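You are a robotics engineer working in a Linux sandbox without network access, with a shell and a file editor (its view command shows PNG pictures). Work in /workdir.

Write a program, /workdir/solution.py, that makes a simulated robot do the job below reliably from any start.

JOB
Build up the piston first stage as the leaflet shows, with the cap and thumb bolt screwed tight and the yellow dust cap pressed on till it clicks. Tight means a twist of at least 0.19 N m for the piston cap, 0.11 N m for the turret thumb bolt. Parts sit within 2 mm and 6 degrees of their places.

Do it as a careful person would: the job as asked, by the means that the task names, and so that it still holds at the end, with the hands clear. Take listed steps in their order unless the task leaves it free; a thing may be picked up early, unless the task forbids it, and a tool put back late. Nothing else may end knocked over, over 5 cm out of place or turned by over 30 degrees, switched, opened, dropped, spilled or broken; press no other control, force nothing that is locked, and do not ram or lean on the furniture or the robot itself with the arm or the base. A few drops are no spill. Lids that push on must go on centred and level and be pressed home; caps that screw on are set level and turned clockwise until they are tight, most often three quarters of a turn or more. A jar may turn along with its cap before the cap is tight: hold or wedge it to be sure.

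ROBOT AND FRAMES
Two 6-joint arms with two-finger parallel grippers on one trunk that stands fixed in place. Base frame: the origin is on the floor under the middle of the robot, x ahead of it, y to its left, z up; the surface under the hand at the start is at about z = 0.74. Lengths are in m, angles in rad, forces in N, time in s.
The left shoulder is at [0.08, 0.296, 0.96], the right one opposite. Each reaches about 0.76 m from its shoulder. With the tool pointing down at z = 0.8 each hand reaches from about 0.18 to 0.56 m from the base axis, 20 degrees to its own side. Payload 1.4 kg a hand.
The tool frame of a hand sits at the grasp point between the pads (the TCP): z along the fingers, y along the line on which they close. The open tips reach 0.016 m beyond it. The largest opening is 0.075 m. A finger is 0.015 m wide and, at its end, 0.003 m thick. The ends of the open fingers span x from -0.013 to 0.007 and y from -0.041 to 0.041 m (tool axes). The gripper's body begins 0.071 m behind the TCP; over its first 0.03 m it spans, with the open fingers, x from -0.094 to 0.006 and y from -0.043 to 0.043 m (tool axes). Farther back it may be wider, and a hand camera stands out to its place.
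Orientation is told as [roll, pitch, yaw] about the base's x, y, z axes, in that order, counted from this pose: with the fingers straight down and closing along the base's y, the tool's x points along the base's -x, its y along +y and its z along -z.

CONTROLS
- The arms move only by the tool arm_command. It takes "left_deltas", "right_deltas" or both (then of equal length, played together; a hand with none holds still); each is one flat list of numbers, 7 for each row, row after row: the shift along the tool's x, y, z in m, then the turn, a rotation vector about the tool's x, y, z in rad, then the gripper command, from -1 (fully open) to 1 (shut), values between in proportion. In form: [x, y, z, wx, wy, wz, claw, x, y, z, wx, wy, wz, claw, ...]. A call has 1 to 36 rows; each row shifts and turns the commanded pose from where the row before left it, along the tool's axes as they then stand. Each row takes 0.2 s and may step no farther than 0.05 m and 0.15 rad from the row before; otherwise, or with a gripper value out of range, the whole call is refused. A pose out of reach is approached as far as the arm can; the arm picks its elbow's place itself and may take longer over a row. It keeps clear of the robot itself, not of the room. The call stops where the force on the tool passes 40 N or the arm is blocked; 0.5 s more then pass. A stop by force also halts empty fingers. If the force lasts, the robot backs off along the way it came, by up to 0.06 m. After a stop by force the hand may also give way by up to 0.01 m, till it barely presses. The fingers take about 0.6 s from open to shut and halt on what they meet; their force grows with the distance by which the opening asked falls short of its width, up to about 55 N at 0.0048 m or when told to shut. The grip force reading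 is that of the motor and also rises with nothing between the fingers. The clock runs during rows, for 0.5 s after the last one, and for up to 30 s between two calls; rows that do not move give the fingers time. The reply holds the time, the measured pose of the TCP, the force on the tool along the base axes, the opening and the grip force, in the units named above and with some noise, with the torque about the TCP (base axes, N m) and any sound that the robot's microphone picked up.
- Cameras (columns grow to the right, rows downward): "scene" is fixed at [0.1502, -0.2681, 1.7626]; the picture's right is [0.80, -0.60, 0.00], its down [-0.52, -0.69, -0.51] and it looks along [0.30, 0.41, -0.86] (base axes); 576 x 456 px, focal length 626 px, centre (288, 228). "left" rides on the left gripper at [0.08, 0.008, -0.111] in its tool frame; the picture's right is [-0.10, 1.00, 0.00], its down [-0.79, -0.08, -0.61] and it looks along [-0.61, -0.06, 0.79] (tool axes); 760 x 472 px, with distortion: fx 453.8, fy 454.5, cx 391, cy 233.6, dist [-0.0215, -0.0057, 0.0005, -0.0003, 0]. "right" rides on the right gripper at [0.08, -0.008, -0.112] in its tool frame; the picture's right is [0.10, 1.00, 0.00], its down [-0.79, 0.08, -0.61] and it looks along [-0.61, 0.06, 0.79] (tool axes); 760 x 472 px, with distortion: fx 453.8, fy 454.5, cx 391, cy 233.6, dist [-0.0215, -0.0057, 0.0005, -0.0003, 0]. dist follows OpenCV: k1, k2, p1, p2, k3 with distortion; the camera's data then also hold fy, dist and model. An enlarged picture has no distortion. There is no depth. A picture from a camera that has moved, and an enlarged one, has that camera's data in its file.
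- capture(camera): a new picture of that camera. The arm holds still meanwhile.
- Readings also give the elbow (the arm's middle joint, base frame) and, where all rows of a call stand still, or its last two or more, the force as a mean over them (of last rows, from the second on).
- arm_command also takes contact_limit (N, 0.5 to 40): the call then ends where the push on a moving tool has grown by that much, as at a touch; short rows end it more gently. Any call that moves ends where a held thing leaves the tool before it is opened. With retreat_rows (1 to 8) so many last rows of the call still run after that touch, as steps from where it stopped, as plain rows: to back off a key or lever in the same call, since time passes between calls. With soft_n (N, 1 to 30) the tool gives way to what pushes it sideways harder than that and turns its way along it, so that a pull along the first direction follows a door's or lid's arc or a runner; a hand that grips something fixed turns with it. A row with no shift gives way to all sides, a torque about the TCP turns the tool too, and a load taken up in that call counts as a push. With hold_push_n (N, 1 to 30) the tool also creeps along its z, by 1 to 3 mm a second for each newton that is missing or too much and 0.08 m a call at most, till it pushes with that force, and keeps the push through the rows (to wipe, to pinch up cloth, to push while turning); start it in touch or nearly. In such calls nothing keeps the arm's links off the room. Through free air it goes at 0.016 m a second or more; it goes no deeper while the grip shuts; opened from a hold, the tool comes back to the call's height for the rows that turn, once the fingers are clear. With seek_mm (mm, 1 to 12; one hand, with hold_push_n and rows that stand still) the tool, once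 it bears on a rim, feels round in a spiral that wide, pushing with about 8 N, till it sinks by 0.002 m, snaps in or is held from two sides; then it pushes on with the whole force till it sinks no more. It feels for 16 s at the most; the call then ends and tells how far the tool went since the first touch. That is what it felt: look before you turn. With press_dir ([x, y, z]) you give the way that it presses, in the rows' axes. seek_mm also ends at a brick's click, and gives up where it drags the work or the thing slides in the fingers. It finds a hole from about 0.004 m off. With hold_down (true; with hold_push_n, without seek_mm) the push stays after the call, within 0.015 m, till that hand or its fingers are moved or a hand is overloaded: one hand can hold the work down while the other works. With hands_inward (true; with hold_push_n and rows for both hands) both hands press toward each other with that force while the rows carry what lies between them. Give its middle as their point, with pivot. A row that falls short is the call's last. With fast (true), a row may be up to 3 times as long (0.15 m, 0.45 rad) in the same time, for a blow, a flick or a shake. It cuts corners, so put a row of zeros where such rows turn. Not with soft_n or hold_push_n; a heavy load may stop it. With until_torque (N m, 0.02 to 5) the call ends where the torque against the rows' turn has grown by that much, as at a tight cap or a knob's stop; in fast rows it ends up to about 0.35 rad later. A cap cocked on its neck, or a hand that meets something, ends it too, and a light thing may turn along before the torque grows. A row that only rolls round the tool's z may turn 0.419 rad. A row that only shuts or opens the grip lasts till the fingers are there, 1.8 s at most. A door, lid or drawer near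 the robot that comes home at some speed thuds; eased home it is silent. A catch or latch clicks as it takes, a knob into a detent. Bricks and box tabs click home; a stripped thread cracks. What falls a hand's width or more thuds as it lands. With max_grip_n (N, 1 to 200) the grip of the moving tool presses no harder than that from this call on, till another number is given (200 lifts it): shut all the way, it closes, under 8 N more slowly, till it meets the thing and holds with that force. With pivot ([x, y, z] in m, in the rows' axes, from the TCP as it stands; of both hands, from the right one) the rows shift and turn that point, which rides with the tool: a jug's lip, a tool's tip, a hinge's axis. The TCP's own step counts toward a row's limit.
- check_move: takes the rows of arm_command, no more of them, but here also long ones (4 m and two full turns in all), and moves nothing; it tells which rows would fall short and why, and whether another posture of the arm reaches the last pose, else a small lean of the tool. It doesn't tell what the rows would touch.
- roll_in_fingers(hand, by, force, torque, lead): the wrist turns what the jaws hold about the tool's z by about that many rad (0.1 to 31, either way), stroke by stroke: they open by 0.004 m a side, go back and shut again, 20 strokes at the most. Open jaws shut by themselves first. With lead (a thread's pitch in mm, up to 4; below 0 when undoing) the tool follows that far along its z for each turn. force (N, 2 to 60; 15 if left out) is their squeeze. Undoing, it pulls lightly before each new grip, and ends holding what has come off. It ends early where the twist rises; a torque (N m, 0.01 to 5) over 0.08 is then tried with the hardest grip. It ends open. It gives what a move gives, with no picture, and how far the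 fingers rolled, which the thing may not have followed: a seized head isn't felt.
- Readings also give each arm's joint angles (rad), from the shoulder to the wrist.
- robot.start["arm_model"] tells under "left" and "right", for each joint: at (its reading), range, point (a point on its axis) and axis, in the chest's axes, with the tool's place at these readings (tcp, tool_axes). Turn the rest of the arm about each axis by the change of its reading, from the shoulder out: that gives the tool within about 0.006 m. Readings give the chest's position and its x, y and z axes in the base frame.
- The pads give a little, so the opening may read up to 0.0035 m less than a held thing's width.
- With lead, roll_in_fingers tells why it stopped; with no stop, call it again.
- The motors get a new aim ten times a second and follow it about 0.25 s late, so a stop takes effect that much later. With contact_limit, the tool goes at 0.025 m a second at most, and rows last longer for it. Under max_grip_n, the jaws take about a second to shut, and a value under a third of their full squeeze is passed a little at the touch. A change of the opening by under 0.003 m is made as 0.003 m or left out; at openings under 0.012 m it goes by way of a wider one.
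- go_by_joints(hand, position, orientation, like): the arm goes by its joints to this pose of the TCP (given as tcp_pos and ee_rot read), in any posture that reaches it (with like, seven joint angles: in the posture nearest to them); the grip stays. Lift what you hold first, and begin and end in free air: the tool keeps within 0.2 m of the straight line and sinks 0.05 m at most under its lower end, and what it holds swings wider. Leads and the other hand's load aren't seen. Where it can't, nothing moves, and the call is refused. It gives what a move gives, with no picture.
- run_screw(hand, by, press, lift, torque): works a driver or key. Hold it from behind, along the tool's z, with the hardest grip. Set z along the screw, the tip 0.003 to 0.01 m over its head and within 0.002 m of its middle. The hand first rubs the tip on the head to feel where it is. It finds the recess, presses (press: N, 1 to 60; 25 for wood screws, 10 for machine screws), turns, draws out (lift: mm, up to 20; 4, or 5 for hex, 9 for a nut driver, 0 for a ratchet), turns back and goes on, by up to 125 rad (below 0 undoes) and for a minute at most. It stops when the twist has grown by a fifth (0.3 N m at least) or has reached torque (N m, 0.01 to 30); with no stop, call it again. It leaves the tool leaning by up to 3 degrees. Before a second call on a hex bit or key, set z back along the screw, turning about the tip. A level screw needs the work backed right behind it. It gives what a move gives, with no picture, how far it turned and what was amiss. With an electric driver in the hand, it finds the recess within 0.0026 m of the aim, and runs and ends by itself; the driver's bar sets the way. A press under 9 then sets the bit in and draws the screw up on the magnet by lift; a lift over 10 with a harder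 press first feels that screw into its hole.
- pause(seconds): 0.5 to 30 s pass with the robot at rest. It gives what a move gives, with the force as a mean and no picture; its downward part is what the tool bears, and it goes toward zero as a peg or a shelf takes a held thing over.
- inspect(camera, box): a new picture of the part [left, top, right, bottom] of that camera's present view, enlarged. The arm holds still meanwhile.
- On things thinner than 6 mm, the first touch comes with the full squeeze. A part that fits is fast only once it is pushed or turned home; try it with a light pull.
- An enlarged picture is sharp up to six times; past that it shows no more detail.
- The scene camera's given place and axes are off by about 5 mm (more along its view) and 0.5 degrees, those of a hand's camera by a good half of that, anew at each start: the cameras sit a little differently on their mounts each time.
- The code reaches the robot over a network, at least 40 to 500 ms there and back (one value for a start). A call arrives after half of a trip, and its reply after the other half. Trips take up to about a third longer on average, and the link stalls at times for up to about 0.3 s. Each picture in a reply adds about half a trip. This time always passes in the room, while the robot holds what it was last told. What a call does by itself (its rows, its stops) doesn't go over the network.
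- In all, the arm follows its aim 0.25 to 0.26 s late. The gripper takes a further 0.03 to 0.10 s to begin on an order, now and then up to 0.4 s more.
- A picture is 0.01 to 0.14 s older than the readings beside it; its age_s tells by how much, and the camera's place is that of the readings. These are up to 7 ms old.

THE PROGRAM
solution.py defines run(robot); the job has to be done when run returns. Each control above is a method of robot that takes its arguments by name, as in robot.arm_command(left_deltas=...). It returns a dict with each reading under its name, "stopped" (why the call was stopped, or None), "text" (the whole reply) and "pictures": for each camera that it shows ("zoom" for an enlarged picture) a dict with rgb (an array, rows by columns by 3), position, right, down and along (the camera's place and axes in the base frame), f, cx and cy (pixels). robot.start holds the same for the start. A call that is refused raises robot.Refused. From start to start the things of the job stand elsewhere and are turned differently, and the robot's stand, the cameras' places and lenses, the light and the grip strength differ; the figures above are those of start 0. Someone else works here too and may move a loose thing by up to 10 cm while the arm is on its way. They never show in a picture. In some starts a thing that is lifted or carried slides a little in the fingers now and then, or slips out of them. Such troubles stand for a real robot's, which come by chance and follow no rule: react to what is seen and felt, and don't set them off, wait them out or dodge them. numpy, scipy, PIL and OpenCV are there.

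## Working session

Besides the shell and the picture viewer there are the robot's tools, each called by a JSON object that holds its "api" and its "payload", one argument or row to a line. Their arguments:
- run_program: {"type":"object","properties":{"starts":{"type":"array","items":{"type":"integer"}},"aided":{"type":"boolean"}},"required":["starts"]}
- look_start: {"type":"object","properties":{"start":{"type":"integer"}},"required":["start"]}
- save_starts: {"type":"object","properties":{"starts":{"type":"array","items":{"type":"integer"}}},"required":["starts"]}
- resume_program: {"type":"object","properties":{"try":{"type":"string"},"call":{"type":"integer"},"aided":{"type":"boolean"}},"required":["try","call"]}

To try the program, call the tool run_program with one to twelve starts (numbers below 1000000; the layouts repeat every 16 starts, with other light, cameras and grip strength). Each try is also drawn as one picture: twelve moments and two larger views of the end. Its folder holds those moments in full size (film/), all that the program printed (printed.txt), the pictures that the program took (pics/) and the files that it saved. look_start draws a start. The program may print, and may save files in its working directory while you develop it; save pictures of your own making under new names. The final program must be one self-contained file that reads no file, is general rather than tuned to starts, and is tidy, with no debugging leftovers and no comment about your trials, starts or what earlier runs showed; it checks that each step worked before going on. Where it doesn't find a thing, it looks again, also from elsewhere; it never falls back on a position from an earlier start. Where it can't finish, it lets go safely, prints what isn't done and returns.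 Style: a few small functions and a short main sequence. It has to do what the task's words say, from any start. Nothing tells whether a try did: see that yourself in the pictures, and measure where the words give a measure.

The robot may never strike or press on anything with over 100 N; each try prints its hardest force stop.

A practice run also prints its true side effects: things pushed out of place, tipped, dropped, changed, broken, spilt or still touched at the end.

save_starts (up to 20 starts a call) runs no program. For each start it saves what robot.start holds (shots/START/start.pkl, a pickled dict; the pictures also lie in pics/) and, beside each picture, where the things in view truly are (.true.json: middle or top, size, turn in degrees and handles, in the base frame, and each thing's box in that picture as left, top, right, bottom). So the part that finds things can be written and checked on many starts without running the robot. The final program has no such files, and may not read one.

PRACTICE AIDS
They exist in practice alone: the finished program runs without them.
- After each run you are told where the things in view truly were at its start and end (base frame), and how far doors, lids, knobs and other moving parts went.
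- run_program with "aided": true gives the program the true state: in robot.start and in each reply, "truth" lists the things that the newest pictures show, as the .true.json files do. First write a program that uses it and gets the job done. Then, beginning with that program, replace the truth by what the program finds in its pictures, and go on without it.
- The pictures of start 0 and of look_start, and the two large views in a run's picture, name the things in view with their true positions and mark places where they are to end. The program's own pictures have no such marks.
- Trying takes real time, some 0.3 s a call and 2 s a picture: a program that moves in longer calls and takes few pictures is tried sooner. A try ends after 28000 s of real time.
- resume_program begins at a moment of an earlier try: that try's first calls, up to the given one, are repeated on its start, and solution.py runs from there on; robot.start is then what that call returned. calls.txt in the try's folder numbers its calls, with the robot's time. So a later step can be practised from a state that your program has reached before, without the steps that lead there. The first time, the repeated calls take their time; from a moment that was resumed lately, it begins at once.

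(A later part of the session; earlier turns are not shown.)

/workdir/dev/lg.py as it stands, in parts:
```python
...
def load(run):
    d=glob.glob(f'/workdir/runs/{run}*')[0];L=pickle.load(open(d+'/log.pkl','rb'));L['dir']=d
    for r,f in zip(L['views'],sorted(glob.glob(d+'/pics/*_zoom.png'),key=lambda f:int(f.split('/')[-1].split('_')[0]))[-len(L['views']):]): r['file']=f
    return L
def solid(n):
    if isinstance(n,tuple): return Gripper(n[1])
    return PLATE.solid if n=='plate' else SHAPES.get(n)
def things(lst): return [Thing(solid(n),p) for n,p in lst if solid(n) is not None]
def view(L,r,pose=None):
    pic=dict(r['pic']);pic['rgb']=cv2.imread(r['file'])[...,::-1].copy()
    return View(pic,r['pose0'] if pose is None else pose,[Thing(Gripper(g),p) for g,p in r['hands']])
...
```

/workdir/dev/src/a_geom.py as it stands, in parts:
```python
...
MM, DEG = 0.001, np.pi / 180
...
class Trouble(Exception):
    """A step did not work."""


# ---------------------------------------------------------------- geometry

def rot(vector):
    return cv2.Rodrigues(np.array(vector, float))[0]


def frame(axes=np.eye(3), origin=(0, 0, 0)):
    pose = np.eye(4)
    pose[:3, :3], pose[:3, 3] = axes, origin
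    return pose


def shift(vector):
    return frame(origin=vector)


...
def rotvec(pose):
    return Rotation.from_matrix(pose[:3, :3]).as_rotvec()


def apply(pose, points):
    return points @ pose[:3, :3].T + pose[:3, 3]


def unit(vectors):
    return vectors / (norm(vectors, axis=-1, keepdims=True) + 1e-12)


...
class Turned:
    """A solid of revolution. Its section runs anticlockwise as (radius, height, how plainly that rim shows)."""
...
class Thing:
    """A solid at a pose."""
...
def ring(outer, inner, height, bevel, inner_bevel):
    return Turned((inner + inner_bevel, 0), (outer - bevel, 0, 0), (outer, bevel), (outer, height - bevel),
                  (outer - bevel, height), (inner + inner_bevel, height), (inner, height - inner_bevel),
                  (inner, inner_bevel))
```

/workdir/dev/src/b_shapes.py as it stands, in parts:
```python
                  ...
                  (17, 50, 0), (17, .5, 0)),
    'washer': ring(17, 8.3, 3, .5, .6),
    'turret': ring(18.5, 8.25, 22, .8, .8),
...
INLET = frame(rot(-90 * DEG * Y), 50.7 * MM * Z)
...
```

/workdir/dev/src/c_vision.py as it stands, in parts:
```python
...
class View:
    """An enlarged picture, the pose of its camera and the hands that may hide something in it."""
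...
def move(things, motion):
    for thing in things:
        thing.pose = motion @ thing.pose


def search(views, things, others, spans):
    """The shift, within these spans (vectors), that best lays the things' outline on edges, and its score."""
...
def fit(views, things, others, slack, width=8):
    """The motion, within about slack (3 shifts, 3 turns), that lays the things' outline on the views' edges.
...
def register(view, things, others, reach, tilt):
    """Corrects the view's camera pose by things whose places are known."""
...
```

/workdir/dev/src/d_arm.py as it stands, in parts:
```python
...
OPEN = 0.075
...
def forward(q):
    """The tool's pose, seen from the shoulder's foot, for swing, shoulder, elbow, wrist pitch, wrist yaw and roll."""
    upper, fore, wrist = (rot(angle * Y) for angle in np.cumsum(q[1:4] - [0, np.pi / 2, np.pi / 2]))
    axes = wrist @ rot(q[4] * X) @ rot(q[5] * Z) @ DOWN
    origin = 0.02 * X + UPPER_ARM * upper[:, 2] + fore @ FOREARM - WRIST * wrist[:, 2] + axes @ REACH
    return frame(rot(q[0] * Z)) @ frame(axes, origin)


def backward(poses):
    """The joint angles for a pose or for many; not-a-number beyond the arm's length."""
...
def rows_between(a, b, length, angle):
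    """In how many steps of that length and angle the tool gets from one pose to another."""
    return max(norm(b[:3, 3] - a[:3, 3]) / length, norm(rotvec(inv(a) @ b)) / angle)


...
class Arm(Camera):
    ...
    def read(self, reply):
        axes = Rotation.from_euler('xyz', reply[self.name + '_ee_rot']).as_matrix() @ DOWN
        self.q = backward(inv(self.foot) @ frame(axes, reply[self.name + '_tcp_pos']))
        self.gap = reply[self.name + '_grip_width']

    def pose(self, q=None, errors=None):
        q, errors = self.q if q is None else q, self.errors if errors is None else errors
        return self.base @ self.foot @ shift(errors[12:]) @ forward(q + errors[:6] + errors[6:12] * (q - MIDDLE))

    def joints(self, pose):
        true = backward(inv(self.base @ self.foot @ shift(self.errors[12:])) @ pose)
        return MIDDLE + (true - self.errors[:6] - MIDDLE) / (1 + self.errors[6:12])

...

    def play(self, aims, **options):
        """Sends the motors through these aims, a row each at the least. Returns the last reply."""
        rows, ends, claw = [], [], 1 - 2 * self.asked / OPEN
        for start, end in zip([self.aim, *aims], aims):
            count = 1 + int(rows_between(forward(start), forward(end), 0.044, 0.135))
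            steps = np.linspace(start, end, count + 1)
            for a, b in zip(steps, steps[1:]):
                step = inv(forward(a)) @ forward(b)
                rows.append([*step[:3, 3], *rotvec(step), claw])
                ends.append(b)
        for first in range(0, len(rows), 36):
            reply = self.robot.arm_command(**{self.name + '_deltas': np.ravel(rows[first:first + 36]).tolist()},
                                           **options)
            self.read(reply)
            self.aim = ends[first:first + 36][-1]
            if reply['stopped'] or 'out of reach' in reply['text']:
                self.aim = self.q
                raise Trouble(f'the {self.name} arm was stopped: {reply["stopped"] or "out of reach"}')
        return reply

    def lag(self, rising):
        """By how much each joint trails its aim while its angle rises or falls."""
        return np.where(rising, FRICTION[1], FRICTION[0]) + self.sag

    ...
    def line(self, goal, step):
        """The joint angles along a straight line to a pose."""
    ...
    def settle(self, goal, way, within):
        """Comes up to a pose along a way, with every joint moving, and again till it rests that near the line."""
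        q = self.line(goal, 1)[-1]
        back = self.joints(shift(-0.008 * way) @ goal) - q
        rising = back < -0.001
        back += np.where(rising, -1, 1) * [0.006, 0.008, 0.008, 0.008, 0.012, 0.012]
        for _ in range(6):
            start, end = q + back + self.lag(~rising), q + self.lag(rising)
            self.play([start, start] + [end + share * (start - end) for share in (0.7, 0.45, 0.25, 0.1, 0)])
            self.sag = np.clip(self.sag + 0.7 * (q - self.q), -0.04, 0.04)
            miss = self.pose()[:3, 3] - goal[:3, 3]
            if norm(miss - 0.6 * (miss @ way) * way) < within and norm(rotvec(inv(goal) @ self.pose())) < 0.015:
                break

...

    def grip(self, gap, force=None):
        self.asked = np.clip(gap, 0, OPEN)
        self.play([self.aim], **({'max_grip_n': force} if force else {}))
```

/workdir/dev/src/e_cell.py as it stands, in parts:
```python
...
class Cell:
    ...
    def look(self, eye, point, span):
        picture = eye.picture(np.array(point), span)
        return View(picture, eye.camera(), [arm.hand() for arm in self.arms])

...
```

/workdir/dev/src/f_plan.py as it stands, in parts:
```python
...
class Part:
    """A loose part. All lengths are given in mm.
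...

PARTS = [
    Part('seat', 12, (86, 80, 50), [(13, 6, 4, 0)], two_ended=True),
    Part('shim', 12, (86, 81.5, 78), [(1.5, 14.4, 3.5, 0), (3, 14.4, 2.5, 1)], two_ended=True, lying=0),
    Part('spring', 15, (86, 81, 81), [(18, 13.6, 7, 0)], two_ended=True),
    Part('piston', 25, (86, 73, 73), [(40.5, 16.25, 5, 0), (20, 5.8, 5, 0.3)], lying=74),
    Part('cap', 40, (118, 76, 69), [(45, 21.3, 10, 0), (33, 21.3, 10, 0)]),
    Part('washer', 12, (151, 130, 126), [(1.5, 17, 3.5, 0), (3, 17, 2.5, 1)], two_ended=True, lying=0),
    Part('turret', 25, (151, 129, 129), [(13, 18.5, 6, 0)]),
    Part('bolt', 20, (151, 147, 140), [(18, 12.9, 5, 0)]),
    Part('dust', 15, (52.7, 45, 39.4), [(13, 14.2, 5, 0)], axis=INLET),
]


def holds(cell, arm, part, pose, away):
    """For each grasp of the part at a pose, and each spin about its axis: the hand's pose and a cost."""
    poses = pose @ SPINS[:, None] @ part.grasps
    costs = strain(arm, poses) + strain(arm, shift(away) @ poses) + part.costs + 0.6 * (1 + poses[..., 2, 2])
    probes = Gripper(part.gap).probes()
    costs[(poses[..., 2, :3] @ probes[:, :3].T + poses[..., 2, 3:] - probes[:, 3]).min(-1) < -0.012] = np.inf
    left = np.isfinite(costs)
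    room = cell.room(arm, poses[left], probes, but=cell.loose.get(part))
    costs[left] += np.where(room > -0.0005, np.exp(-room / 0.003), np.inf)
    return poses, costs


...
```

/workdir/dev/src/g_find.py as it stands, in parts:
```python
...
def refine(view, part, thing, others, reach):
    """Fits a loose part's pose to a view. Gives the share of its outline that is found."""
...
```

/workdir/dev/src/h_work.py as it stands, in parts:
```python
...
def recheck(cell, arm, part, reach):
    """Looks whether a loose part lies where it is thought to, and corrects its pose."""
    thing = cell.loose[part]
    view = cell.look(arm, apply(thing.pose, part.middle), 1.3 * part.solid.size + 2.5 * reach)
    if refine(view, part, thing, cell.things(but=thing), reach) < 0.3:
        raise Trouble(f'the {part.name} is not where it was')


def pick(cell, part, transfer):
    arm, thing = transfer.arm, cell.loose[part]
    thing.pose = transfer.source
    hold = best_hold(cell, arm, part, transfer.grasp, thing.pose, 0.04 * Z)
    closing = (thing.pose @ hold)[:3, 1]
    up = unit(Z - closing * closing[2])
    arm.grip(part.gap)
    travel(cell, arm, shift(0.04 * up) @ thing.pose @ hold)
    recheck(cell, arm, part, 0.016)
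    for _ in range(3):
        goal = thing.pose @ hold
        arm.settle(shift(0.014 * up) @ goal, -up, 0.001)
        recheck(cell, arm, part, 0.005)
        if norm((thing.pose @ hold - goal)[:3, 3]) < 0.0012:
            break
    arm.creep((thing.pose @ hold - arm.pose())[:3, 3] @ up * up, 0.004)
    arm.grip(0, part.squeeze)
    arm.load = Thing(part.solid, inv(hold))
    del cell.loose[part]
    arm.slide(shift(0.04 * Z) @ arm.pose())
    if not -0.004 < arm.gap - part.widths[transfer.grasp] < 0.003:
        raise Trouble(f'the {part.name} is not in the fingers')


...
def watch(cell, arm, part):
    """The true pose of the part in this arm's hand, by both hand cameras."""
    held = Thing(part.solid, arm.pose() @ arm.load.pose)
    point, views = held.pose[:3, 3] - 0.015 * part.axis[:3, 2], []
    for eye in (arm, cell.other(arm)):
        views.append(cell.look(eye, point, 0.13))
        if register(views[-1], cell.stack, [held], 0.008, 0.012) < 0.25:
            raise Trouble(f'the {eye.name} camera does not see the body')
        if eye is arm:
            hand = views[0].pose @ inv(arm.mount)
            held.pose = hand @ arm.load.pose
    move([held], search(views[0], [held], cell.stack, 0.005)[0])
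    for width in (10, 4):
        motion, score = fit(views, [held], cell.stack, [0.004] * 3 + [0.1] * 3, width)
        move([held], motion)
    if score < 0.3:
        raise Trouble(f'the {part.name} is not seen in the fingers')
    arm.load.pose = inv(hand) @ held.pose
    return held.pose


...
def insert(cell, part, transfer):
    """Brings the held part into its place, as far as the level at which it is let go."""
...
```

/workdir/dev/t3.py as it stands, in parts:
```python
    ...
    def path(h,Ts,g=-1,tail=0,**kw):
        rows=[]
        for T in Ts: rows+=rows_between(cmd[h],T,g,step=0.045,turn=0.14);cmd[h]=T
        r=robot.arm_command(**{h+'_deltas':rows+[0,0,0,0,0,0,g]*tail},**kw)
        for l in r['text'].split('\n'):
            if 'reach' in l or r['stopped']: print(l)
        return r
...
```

```bash
cd /workdir; python3 - <<'EOF'
p='/workdir/dev/src/b_shapes.py';s=open(p).read()
a=s.index("    'seat':");b=s.index("    'washer':")
s=s[:a]+'''    'seat': Turned((0, 0), (5.3, 0), (5.9, .6, .3), (5.9, 15.3, .2), (5.35, 16), (0, 16)),
    'shim': ring(14.6, 9.4, 3, .6, .5),
    'spring': Turned((10.8, .8, 0), (12, 0, 0), (13.15, .8, 0), (13.45, 1.6, 0), (13.45, 26.4, 0), (13.15, 27.2, 0),
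                     (12, 28, 0), (10.8, 27.2, 0), (10.3, 26.4, 0), (10.3, 1.6, 0)),
    'piston': Turned((0, 0), (5.4, 0), (5.8, .4), (5.85, 30, .3), (8.5, 33), (8.5, 35.2), (16.1, 35.2, .5), (16.45, 35.5),
                     (16.45, 38.55), (16.45, 41.3), (16.45, 44), (15.55, 45), (2.85, 45), (2.85, 40, 0), (0, 40)),
    'cap': Turned((17.5, 0), (20.1, 0), (20.4, .3), (20.45, 16, 0), (21.4, 17.5, 0), (21.4, 49.5, 0), (20.4, 51, 0),
                  (20.4, 55), (18, 57, .5), (7.95, 57, .2), (7.95, 81.5), (7.3, 82), (4.5, 82), (4.5, 70, 0), (0, 70),
                  (0, 51), (17, 51, 0), (17, .5, 0)),
'''+s[b:]
open(p,'w').write(s)

p='/workdir/dev/src/d_arm.py';s=open(p).read()
a=s.index("    def play(");b=s.index("    def lag(")
s=s[:a]+'''    def play(self, aims, **options):
        """Sends the motors through these aims, a row each at the least. Returns the last reply."""
        rows, command = [], forward(self.aim)
        for start, end in zip([self.aim, *aims], aims):
            count = 1 + int(rows_between(forward(start), forward(end), 0.044, 0.135))
            for aim in np.linspace(start, end, count + 1)[1:]:
                step = inv(command) @ forward(aim)
                rows.append(np.round([*step[:3, 3], *rotvec(step), 1 - 2 * self.asked / OPEN], 4))
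                command = command @ frame(rot(rows[-1][3:6]), rows[-1][:3])
        for first in range(0, len(rows), 36):
            reply = self.robot.arm_command(**{self.name + '_deltas': np.ravel(rows[first:first + 36]).tolist()},
                                           **options)
            self.read(reply)
            if reply['stopped'] or 'out of reach' in reply['text']:
                self.aim = self.q
                raise Stopped(f'the {self.name} arm was stopped: {reply["stopped"] or "out of reach"}')
        self.aim = backward(command)
        return reply

'''+s[b:]
a=s.index("        for _ in range(6):\n            start, end");b=s.index("    def grip(")
s=s[:a]+'''        for gain, slack in ((0.8, 1), (0.5, 1), (0.4, 1.2), (0.3, 1.4), (0.3, 1.7), (0.3, 2), (0.3, 2.5), (0.3, 3)):
            start, end = q + back + self.lag(~rising), q + self.lag(rising)
            self.play([start, start] + [end + share * (start - end) for share in (0.65, 0.35, 0.12, 0)])
            self.sag = np.clip(self.sag + gain * (q - self.q), -0.07, 0.07)
            miss = self.pose()[:3, 3] - goal[:3, 3]
            if norm(miss - 0.7 * (miss @ way) * way) < slack * within:
                break

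    def creep(self, motion, push=0.005):
        """Goes on the way it came, with aims at most that far beyond the goal. Gives by how much it falls short."""
        way, goal, lag, beyond = unit(motion), shift(motion) @ self.pose(), self.aim - self.q, 0
        self.play(self.line(goal, 0.003) + lag)
        while (short := (goal - self.pose())[:3, 3] @ way) > 0.001 and beyond < push:
            beyond = min(beyond + max(short, 0.002), push)
            self.play([self.joints(shift(beyond * way) @ goal) + lag])
        return short

'''+s[b:]
open(p,'w').write(s)

p='/workdir/dev/src/a_geom.py';s=open(p).read()
s=s.replace('''    """A step did not work."""
''','''    """A step did not work."""


class Stopped(Trouble):
    """A move ended early."""
''')
open(p,'w').write(s)

p='/workdir/dev/src/f_plan.py';s=open(p).read()
a=s.index("PARTS = [");b=s.index("def holds")
s=s[:a]+'''PARTS = [
    Part('seat', 12, (86, 80, 58), [(13, 5.9, 4, 0)], two_ended=True),
    Part('shim', 12, (86, 81.5, 78), [(1.5, 14.6, 3.5, 0), (3, 14.6, 2.5, 1)], two_ended=True, lying=0),
    Part('spring', 15, (86, 81, 81), [(18, 13.5, 7, 0)], two_ended=True),
    Part('piston', 25, (86, 74, 74), [(40, 16.5, 5, 0), (20, 5.9, 5, 0.3)], lying=73),
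    Part('cap', 40, (119, 78, 69), [(45, 21.4, 10, 0), (33, 21.4, 10, 0)]),
    Part('washer', 12, (151, 130, 126), [(1.5, 17, 3.5, 0), (3, 17, 2.5, 1)], two_ended=True, lying=0),
    Part('turret', 25, (151, 129, 129), [(13, 18.5, 6, 0)]),
    Part('bolt', 20, (151, 147, 140), [(18, 12.9, 5, 0)]),
    Part('dust', 15, (52.7, 45, 39.4), [(13, 14.2, 5, 0)], axis=INLET),
]


'''+s[b:]
open(p,'w').write(s)

p='/workdir/dev/src/h_work.py';s=open(p).read()
s=s.replace('''    recheck(cell, arm, part, 0.016)
    for _ in range(3):
        goal = thing.pose @ hold
        arm.settle(shift(0.014 * up) @ goal, -up, 0.001)
        recheck(cell, arm, part, 0.005)
        if norm((thing.pose @ hold - goal)[:3, 3]) < 0.0012:
            break
    arm.creep((thing.pose @ hold - arm.pose())[:3, 3] @ up * up, 0.004)
''','''    recheck(cell, arm, part, 0.016)
    arm.settle(shift(0.014 * up) @ thing.pose @ hold, -up, 0.002)
    recheck(cell, arm, part, 0.005)
    if norm(np.cross((thing.pose @ hold - arm.pose())[:3, 3], up)) > 0.0015:
        arm.settle(shift(0.014 * up) @ thing.pose @ hold, -up, 0.001)
    arm.creep((thing.pose @ hold - arm.pose())[:3, 3] @ up * up, 0.002)
''')
s=s.replace("1.3 * part.solid.size + 2.5 * reach)","max(1.3 * part.solid.size + 2.5 * reach, 0.06))")
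s=s.replace("move([held], search(views[0], [held], cell.stack, 0.005)[0])","move([held], search(views, [held], cell.stack, 0.007 * np.eye(3))[0])")
s=s.replace("if register(views[-1], cell.stack, [held], 0.008, 0.012) < 0.25:","if register(views[-1], cell.stack, [held], 0.006, 0.012) < 0.25:")
s=s.replace("cell.look(eye, point, 0.13)","cell.look(eye, point, 0.14)")
open(p,'w').write(s)
EOF
cat > /tmp/b.py <<'EOF'
import sys;sys.path.insert(0,'/workdir/dev')
from lg import *
L=load('012_start7');R={r['n']:r for r in L['views']};P={p.name:p for p in PARTS}
rng=np.random.default_rng(0)
for name,ns in (('seat',(30,33,35,38)),('shim',(73,76,78)),('spring',(105,112,114)),('piston',(240,246,253)),('cap',(291,297,302))):
  for n in ns:
    r=R[n];v=view(L,r);out=[]
    k=max(1,.06/r['span'])
    if k>1:
        pic=dict(r['pic']);pic['rgb']=cv2.resize(v.rgb,None,fx=1/k,fy=1/k,interpolation=cv2.INTER_AREA);k=v.rgb.shape[1]/pic['rgb'].shape[1]
        for x in ('f','cx','cy'): pic[x]/=k
        v=View(pic,v.pose,v.hands)
    for j in range(4):
        f=r['fits'][-1];t=things(f['things'])[0];move([t],shift(rng.normal(size=3)*.002))
        sc=refine(v,P[name],t,things(f['others']),.006);out.append('%s %.2f'%(np.round(apply(t.pose,P[name].middle)*1000,1),sc))
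    print(name,n,*out)
# cap watch
for n in (330,358,426,316,344+1):
    if n not in R or n+1 not in R: continue
    vs=[view(L,R[k]) for k in (n,n+1)];f=R[n]['fits'][-1];held=things(R[n]['fits'][0]['others'])[0];st=[Thing(t.solid,t.pose) for t in things(f['others'])];st[-1].pose=shift(.074*Z)
    s=[register(v,st,[held],.006,.012) for v in vs];d=vs[0].pose@inv(R[n]['pose0']);move([held],d);p0=held.pose[:3,3].copy()
    move([held],search(vs,[held],st,.007*np.eye(3))[0])
    for w in (10,4): m,sc=fit(vs,[held],st,[.004]*3+[.1]*3,w);move([held],m)
    print(n,np.round(s,2),'cam moved',(vs[0].pose-R[n]['pose0'])[:3,3]*1000,p0*1000,held.pose[:3,3]*1000,held.pose[:2,2]/DEG,'%.2f'%sc)
EOF
python3 /tmp/b.py
```

```text
seat 30 [ 53.4 304.8  -4.2] 0.58 [ 53.4 304.8  -4.2] 0.58 [ 55.2 302.1  -6.7] 0.60 [ 53.4 304.8  -4.2] 0.58
seat 33 [ 55.  301.8  -7. ] 0.61 [ 52.5 304.2  -4.9] 0.55 [ 52.5 304.2  -4.9] 0.55 [ 52.4 304.3  -4.9] 0.57
seat 35 [ 55.1 301.8  -7.1] 0.55 [ 51.7 303.8  -4.8] 0.51 [ 55.1 301.8  -7.1] 0.55 [ 51.7 303.7  -4.8] 0.51
seat 38 [ 55.  302.2  -6.9] 0.59 [ 55.  302.2  -6.9] 0.59 [ 55.  302.2  -6.9] 0.59 [ 51.2 303.6  -4.6] 0.51
shim 73 [-94.5 192.2  11.5] 0.57 [-94.5 192.2  11.5] 0.57 [-94.5 192.2  11.5] 0.57 [-94.5 192.2  11.5] 0.57
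shim 76 [-92.7 190.6  11.4] 0.61 [-92.7 190.6  11.4] 0.61 [-92.7 190.6  11.4] 0.61 [-92.7 190.6  11.4] 0.61
shim 78 [-92.8 191.   12. ] 0.62 [-92.8 191.   12. ] 0.62 [-92.8 191.   11.9] 0.62 [-92.8 191.1  11.9] 0.62
spring 105 [ 90.2 148.8  11.9] 0.44 [ 90.1 148.8  12. ] 0.45 [ 90.4 148.7  11.6] 0.45 [ 90.4 148.8  11.8] 0.45
spring 112 [ 92.5 147.5   8.5] 0.37 [ 89.4 148.4  11.3] 0.53 [ 89.8 148.2  10.9] 0.50 [ 89.8 148.2  10.9] 0.51
spring 114 [ 91.3 147.6   9.7] 0.41 [ 89.7 148.1  11.1] 0.47 [ 89.5 148.3  11.4] 0.53 [ 89.7 148.1  11.1] 0.47
piston 240 [ 98.  260.8  19.8] 0.77 [ 98.  260.8  19.8] 0.76 [ 98.  260.8  19.8] 0.76 [ 98.  260.8  19.8] 0.77
piston 246 [ 97.6 259.8  19.1] 0.75 [ 97.  260.   19.4] 0.77 [ 97.  260.   19.4] 0.77 [ 97.  260.   19.4] 0.76
piston 253 [ 97.4 259.9  18.6] 0.71 [ 96.8 259.8  18.9] 0.73 [ 97.4 259.9  18.6] 0.71 [ 97.4 259.9  18.6] 0.71
cap 291 [-110.8   89.3   19.3] 0.54 [-110.8   89.3   19.3] 0.55 [-110.8   89.3   19.4] 0.55 [-110.8   89.3   19.3] 0.54
cap 297 [-112.3   88.9   18.7] 0.56 [-112.3   88.9   18.7] 0.56 [-112.3   88.9   18.7] 0.56 [-112.3   88.9   18.7] 0.56
cap 302 [-112.5   88.9   18.6] 0.56 [-112.5   88.9   18.6] 0.56 [-112.5   88.9   18.6] 0.56 [-112.5   88.9   18.6] 0.56
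330 [0.61 0.56] cam moved [ 0.18  0.16 -0.88] [  0.89   0.72 120.53] [  0.2    1.51 120.38] [ 2.12 -2.06] 0.62
358 [0.61 0.58] cam moved [-1.56 -1.05 -0.7 ] [ -9.71   5.06 123.24] [ -9.61   5.06 123.54] [ 0.72 -1.2 ] 0.62
426 [0.58 0.57] cam moved [-1.19  0.71 -0.6 ] [ -4.49   5.5  123.17] [ -1.21   3.11 124.63] [-1.75  1.27] 0.58
316 [0.62 0.58] cam moved [ 0.44 -0.02 -0.08] [  0.56   0.07 119.5 ] [ -1.2    1.57 119.17] [ 1.47 -1.92] 0.62
345 [0.62 0.57] cam moved [-0.62 -0.4  -0.12] [ -5.55   3.65 123.02] [ -6.46   4.25 123.13] [ 1.42 -1.51] 0.64
```

```bash
cd /workdir && ls -la dev dev/src && wc -l dev/src/*.py
```

```text
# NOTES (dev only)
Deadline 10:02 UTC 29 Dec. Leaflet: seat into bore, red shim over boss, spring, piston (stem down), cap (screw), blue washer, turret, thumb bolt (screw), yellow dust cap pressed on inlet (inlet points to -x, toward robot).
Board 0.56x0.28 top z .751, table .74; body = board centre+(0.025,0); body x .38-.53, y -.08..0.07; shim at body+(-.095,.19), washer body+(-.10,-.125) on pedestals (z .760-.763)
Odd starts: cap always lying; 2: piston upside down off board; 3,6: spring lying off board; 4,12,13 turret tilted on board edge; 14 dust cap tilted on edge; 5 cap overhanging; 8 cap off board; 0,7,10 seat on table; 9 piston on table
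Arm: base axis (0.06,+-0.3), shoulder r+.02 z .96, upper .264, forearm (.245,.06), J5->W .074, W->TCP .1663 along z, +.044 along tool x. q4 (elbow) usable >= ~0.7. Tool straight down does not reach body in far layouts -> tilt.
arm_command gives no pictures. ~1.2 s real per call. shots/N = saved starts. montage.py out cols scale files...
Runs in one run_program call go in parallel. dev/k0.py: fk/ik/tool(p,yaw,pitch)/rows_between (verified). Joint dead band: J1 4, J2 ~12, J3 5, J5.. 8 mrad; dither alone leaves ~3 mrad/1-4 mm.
Start 10: left hand stayed 115 mm above command while next to the right hand (cause not shown; maybe self-collision avoidance + command reset).
dev:
total 264
drwxr-xr-x 3 agent agent   4096 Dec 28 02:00 .
drwxr-xr-x 7 agent agent   4096 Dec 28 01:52 ..
-rw-r--r-- 1 agent agent   2736 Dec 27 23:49 ba.py
-rw-r--r-- 1 agent agent   3448 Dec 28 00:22 ba2.py
-rw-r--r-- 1 agent agent   2559 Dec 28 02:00 ba3.py
-rwxr-xr-x 1 agent agent    318 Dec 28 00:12 build.sh
-rw-r--r-- 1 agent agent   1792 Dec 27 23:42 cal1.py
-rw-r--r-- 1 agent agent 145051 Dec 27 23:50 cal2.pkl
-rw-r--r-- 1 agent agent   1190 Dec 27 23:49 cal2.py
-rw-r--r-- 1 agent agent   2367 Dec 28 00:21 draw.py
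-rw-r--r-- 1 agent agent   2232 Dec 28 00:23 e1.py
-rw-r--r-- 1 agent agent   1035 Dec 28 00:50 e2.py
-rw-r--r-- 1 agent agent    934 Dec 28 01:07 e3.py
-rw-r--r-- 1 agent agent    993 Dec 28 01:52 e4.py
-rw-r--r-- 1 agent agent   1056 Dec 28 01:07 fake.py
-rw-r--r-- 1 agent agent   2433 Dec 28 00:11 fing.py
-rw-r--r-- 1 agent agent   6273 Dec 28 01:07 harness.py
-rw-r--r-- 1 agent agent   1676 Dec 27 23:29 k0.py
-rw-r--r-- 1 agent agent   2210 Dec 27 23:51 kerr.py
-rw-r--r-- 1 agent agent   1812 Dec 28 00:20 lg.py
-rw-r--r-- 1 agent agent    653 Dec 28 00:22 lib.py
-rw-r--r-- 1 agent agent   1590 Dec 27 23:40 meas.py
drwxr-xr-x 2 agent agent   4096 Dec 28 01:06 src
-rw-r--r-- 1 agent agent    798 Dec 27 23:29 t1.py
-rw-r--r-- 1 agent agent   2618 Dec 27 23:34 t2.py
-rw-r--r-- 1 agent agent   2549 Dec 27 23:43 t3.py
-rw-r--r-- 1 agent agent    971 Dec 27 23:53 t4.py
-rw-r--r-- 1 agent agent  11256 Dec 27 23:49 v0.py

dev/src:
total 68
drwxr-xr-x 2 agent agent 4096 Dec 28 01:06 .
drwxr-xr-x 3 agent agent 4096 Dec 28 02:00 ..
-rw-r--r-- 1 agent agent 8142 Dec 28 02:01 a_geom.py
-rw-r--r-- 1 agent agent 2602 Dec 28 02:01 b_shapes.py
-rw-r--r-- 1 agent agent 7909 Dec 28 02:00 c_vision.py
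-rw-r--r-- 1 agent agent 9667 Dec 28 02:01 d_arm.py
-rw-r--r-- 1 agent agent 6234 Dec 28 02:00 e_cell.py
-rw-r--r-- 1 agent agent 6525 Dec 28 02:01 f_plan.py
-rw-r--r-- 1 agent agent  600 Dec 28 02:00 g_find.py
-rw-r--r-- 1 agent agent 4622 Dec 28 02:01 h_work.py
  197 dev/src/a_geom.py
   36 dev/src/b_shapes.py
  147 dev/src/c_vision.py
  186 dev/src/d_arm.py
  129 dev/src/e_cell.py
  129 dev/src/f_plan.py
   12 dev/src/g_find.py
  105 dev/src/h_work.py
  941 total
```

```bash
cd /workdir && cat dev/src/a_geom.py dev/src/b_shapes.py
```

```text
"""Builds up the piston first stage: seat, shim, spring, piston, cap, washer, turret, thumb bolt, dust cap.

Poses are 4 x 4 matrices in the site frame: its origin lies on the job board under the body's axis, the inlet
points along -x. Things are found by fitting the outlines of their known shapes to the edges in a picture.
"""
from dataclasses import dataclass

import cv2
import numpy as np
from numpy.linalg import inv, norm
from scipy.optimize import least_squares
from scipy.spatial.transform import Rotation

MM, DEG = 0.001, np.pi / 180
X, Y, Z = np.eye(3)


class Trouble(Exception):
    """A step did not work."""


class Stopped(Trouble):
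    """A move ended early."""


# ---------------------------------------------------------------- geometry

def rot(vector):
    return cv2.Rodrigues(np.array(vector, float))[0]


def frame(axes=np.eye(3), origin=(0, 0, 0)):
    pose = np.eye(4)
    pose[:3, :3], pose[:3, 3] = axes, origin
    return pose


def shift(vector):
    return frame(origin=vector)


def turn(vector, about=(0, 0, 0)):
    return frame(rot(vector), about - rot(vector) @ about)


def rotvec(pose):
    return Rotation.from_matrix(pose[:3, :3]).as_rotvec()


def apply(pose, points):
    return points @ pose[:3, :3].T + pose[:3, 3]


def unit(vectors):
    return vectors / (norm(vectors, axis=-1, keepdims=True) + 1e-12)


def swing(start, end):
    """The shortest turn that takes one direction into another."""
    axis = np.cross(start, end)
    return unit(axis) * np.arctan2(norm(axis), start @ end)


def polyline(corners, step, weight):
    """Outline points along a chain of corners: place, direction and weight of each."""
    rows = []
    for a, b in zip(corners, corners[1:]):
        count = max(1, int(norm(b - a) / step))
        share = (np.arange(count)[:, None] + 0.5) / count
        rows.append(np.c_[a + share * (b - a), np.tile([*unit(b - a), weight], (count, 1))])
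    return np.vstack(rows)


# ---------------------------------------------------------------- solids

class Section:
    """The signed distance to a polygon that is given in mm."""

    def __init__(self, corners, cell):
        corners = np.array(corners, float)
        self.cell, self.low, self.high = cell * MM, (corners.min(0) - 6) * MM, (corners.max(0) + 6) * MM
        filled = np.zeros(((self.high - self.low) / self.cell + 2).astype(int)[::-1], np.uint8)
        cv2.fillPoly(filled, [np.round((corners * MM - self.low) / self.cell).astype(np.int32)], 1)
        outer, inner = (cv2.distanceTransform(mask, cv2.DIST_L2, 5) for mask in (1 - filled, filled))
        self.grid = (outer - inner + filled) * self.cell

    def distance(self, u, v):
        near_u, near_v = np.clip(u, self.low[0], self.high[0]), np.clip(v, self.low[1], self.high[1])
        column, row = ((w - low) / self.cell + 0.5 for w, low in zip((near_u, near_v), self.low))
        return self.grid[row.astype(int), column.astype(int)] + np.hypot(u - near_u, v - near_v)


class Turned:
    """A solid of revolution. Its section runs anticlockwise as (radius, height, how plainly that rim shows)."""

    def __init__(self, *corners):
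        table = np.array([(*corner, 1)[:3] for corner in corners], float)
        self.corners, self.weights = table[:, :2] * MM, table[:, 2]
        (self.radius, self.height), self.size = self.corners.max(0), norm(self.corners, axis=1).max()
        self.rims = np.vstack([np.insert(self.corners, 1, 0, axis=1) @ rot(k * np.pi / 6 * Z) for k in range(12)])
        self.section = Section(np.c_[np.where(table[:, 0] > 0, table[:, 0], -3), table[:, 1]], 0.1)

    def distance(self, points):
        return self.section.distance(np.hypot(points[..., 0], points[..., 1]), points[..., 2])

    def outline(self, eye, step):
        rows, sides = [], np.roll(self.corners, -1, 0) - self.corners
        for k, ((r, z), (dr, dz)) in enumerate(zip(self.corners, sides)):
            if r == 0:
                continue
            angle = np.linspace(0, 2 * np.pi, max(10, int(2 * np.pi * r / step)), endpoint=False)
            c, s, zero = np.cos(angle), np.sin(angle), 0 * angle
            before, after = (b * (eye[0] * c + eye[1] * s - r) > a * (eye[2] - z) for a, b in sides[[k - 1, k]])
            convex = sides[k - 1, 0] * dz > sides[k - 1, 1] * dr
            weight = np.where(before & after, self.weights[k], (before != after) & convex)
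            rows.append(np.c_[r * c, r * s, z + zero, -s, c, zero, weight])
            grazing = (r + dr / dz * (eye[2] - z)) / np.hypot(*eye[:2]) if dz > 1.4 * MM else 1
            if abs(grazing) < 1:
                for a in np.arctan2(eye[1], eye[0]) + np.arccos(grazing) * np.array([1, -1]):
                    rows.append(polyline(np.array([[r, 0, z], [r + dr, 0, z + dz]]) @ rot(a * Z).T, step, 1))
        return np.vstack(rows)


class Block:
    """A box between two corners that are given in mm; its outline is the rim of its top."""

    def __init__(self, low, high, weight=0):
        self.low, self.high, self.weight = np.array(low) * MM, np.array(high) * MM, weight
        self.size, self.height = norm(np.maximum(-self.low, self.high)), self.high[2]

    def distance(self, points):
        beyond = np.maximum(self.low - points, points - self.high)
        return norm(np.maximum(beyond, 0), axis=-1) + np.minimum(beyond.max(-1), 0)

    def outline(self, eye, step):
        (x0, y0, _), (x1, y1, z) = self.low, self.high
        corners = np.array([[x0, y0, z], [x1, y0, z], [x1, y1, z], [x0, y1, z], [x0, y0, z]])
        return polyline(corners, 2 * step, self.weight)


class Gripper:
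    """A hand in its tool frame: two flat fingers, and balls for the palm, the wrist and the camera."""

    SIDE = np.array([(7, 16), (-4, 16), (-25, -15), (-38, -30), (-54, -39), (-94, -44), (-94, -58), (14, -58),
                     (8, -12)])
    SECTION = Section(SIDE, 0.5)
    EDGE = np.array([(-26.7, 0, -13.7), (-5.7, 0, 14.3), (5.8, 0, 14.6), (7, 2.3, 14), (8, 6.6, -14.2),
                     (10.5, 14.2, -39.4)]) * MM
    BALLS = np.array([(-68, 22, -85, 28), (-68, -22, -85, 28), (-16, 22, -85, 28), (-16, -22, -85, 28),
                      (-44, 0, -130, 40), (-44, 0, -180, 42), (-44, 0, -235, 45), (40, 0, -135, 18),
                      (91, 0, -125, 17)]) * MM

    def __init__(self, gap):
        self.gap = gap

    @staticmethod
    def thickness(z):
        return np.interp(z, [-58 * MM, -12 * MM, 16 * MM], [22 * MM, 7.5 * MM, 3 * MM])

    def distance(self, points):
        x, y, z = np.moveaxis(points, -1, 0)
        across = np.abs(y) - self.gap / 2
        fingers = np.maximum(self.SECTION.distance(x, z), np.maximum(-across, across - self.thickness(z)))
        return np.min([fingers] + [norm(points - ball[:3], axis=-1) - ball[3] for ball in self.BALLS], axis=0)

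    def outline(self, eye, step):
        return np.vstack([polyline((self.EDGE + self.gap / 2 * Y) * [1, side, 1], step, 1) for side in (1, -1)])

    def probes(self, load=None):
        """Balls (x, y, z, radius) that stand for the hand and its load where their room is checked."""
        rim = np.insert(self.SIDE[[5, 4, 3, 2, 1, 0, 8, 7]], 1, 0, axis=1) * MM
        x, _, z = np.vstack([rim, polyline(rim, 9 * MM, 0)[:, :3]]).T
        balls = [np.c_[x, side * (self.gap / 2 + depth), z, 0 * x]
                 for side in (1, -1) for depth in (0 * z, self.thickness(z))]
        if load:
            balls.append(np.insert(apply(load.pose, load.solid.rims[::2]), 3, 0, axis=1))
        balls = np.vstack(balls + [self.BALLS])
        balls[:, 3] += 0.03 * np.hypot(balls[:, 0], balls[:, 2] - 0.016)
        return balls


@dataclass(eq=False)
class Thing:
    """A solid at a pose."""
    solid: object
    pose: np.ndarray

    def distance(self, points):
        return self.solid.distance(apply(inv(self.pose), points))


def ring(outer, inner, height, bevel, inner_bevel):
    return Turned((inner + inner_bevel, 0), (outer - bevel, 0, 0), (outer, bevel), (outer, height - bevel),
                  (outer - bevel, height), (inner + inner_bevel, height), (inner, height - inner_bevel),
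                  (inner, inner_bevel))


# ---------------------------------------------------------------- the things of the job

SHAPES = {
    'seat': Turned((0, 0), (5.3, 0), (5.9, .6, .3), (5.9, 15.3, .2), (5.35, 16), (0, 16)),
    'shim': ring(14.6, 9.4, 3, .6, .5),
    'spring': Turned((10.8, .8, 0), (12, 0, 0), (13.15, .8, 0), (13.45, 1.6, 0), (13.45, 26.4, 0), (13.15, 27.2, 0),
                     (12, 28, 0), (10.8, 27.2, 0), (10.3, 26.4, 0), (10.3, 1.6, 0)),
    'piston': Turned((0, 0), (5.4, 0), (5.8, .4), (5.85, 30, .3), (8.5, 33), (8.5, 35.2), (16.1, 35.2, .5), (16.45, 35.5),
                     (16.45, 38.55), (16.45, 41.3), (16.45, 44), (15.55, 45), (2.85, 45), (2.85, 40, 0), (0, 40)),
    'cap': Turned((17.5, 0), (20.1, 0), (20.4, .3), (20.45, 16, 0), (21.4, 17.5, 0), (21.4, 49.5, 0), (20.4, 51, 0),
                  (20.4, 55), (18, 57, .5), (7.95, 57, .2), (7.95, 81.5), (7.3, 82), (4.5, 82), (4.5, 70, 0), (0, 70),
                  (0, 51), (17, 51, 0), (17, .5, 0)),
    'washer': ring(17, 8.3, 3, .5, .6),
    'turret': ring(18.5, 8.25, 22, .8, .8),
    'bolt': Turned((0, 0), (3.2, 0, .5), (3.9, .8, .5), (3.9, 11, .3), (12, 11, .3), (12.9, 12, .3), (12.9, 23.5, 0),
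                   (11.5, 25), (0, 25)),
    'dust': Turned((11.8, 0), (14.2, 0), (14.2, 15.5, .5), (14.2, 16.8), (14.2, 18.7), (12.9, 20), (0, 20), (0, 16),
                   (11.8, 16, 0)),
    'body': Turned((0, 19), (11, 19, 0), (11, 34.6, 0), (14, 34.6, 0), (20.45, 39.2), (20.45, 67.2), (20.05, 68.1),
                   (16.55, 69.3, .7), (16.6, 77.25), (16.05, 78), (8.95, 77.8, .3), (9, 84.95, .6), (8.2, 86, .7),
                   (7, 86), (6.45, 85), (6.45, 50, 0), (0, 50)),
    'inlet': Turned((0, 18), (8.6, 18, 0), (9.15, 25, 0), (15.65, 25, 0), (16.45, 27.5, 0), (16.65, 34.9, 0),
                    (15.55, 38.5, .7), (10.5, 39.35), (10.4, 50.35, 0), (9.25, 52.7, .5), (6.85, 52.7), (4.8, 52.25),
                    (0, 52.25)),
}
INLET = frame(rot(-90 * DEG * Y), 50.7 * MM * Z)
PLATE = Thing(Block((-49.6, -64.7, 0), (49.6, 64.7, 19.1), 0.5), frame())
BOARD = Thing(Block((-165, -280, -11), (115, 280, 0), 0.3), frame())
TABLE = Thing(Block((-900, -900, -200), (900, 900, -11)), frame())
LEAFLET = Thing(Block((0, -320, -50), (200, 320, 310)), frame(rot(24 * DEG * Y), (0.136, 0, -0.011)))
BODY = [Thing(SHAPES['body'], frame()), Thing(SHAPES['inlet'], INLET), PLATE]
FIXTURES = [Thing(Turned((0, 0), (r, 0), (r, z), (0, z)), shift([x * MM, y * MM, 0]))
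            for x, y, r, z in ((5, 135, 11, 20), (0, -135, 9, 12), (-100, 125, 11, 3), (-95, 190, 12, 9),
                               (-100, -125, 12, 9))]
```

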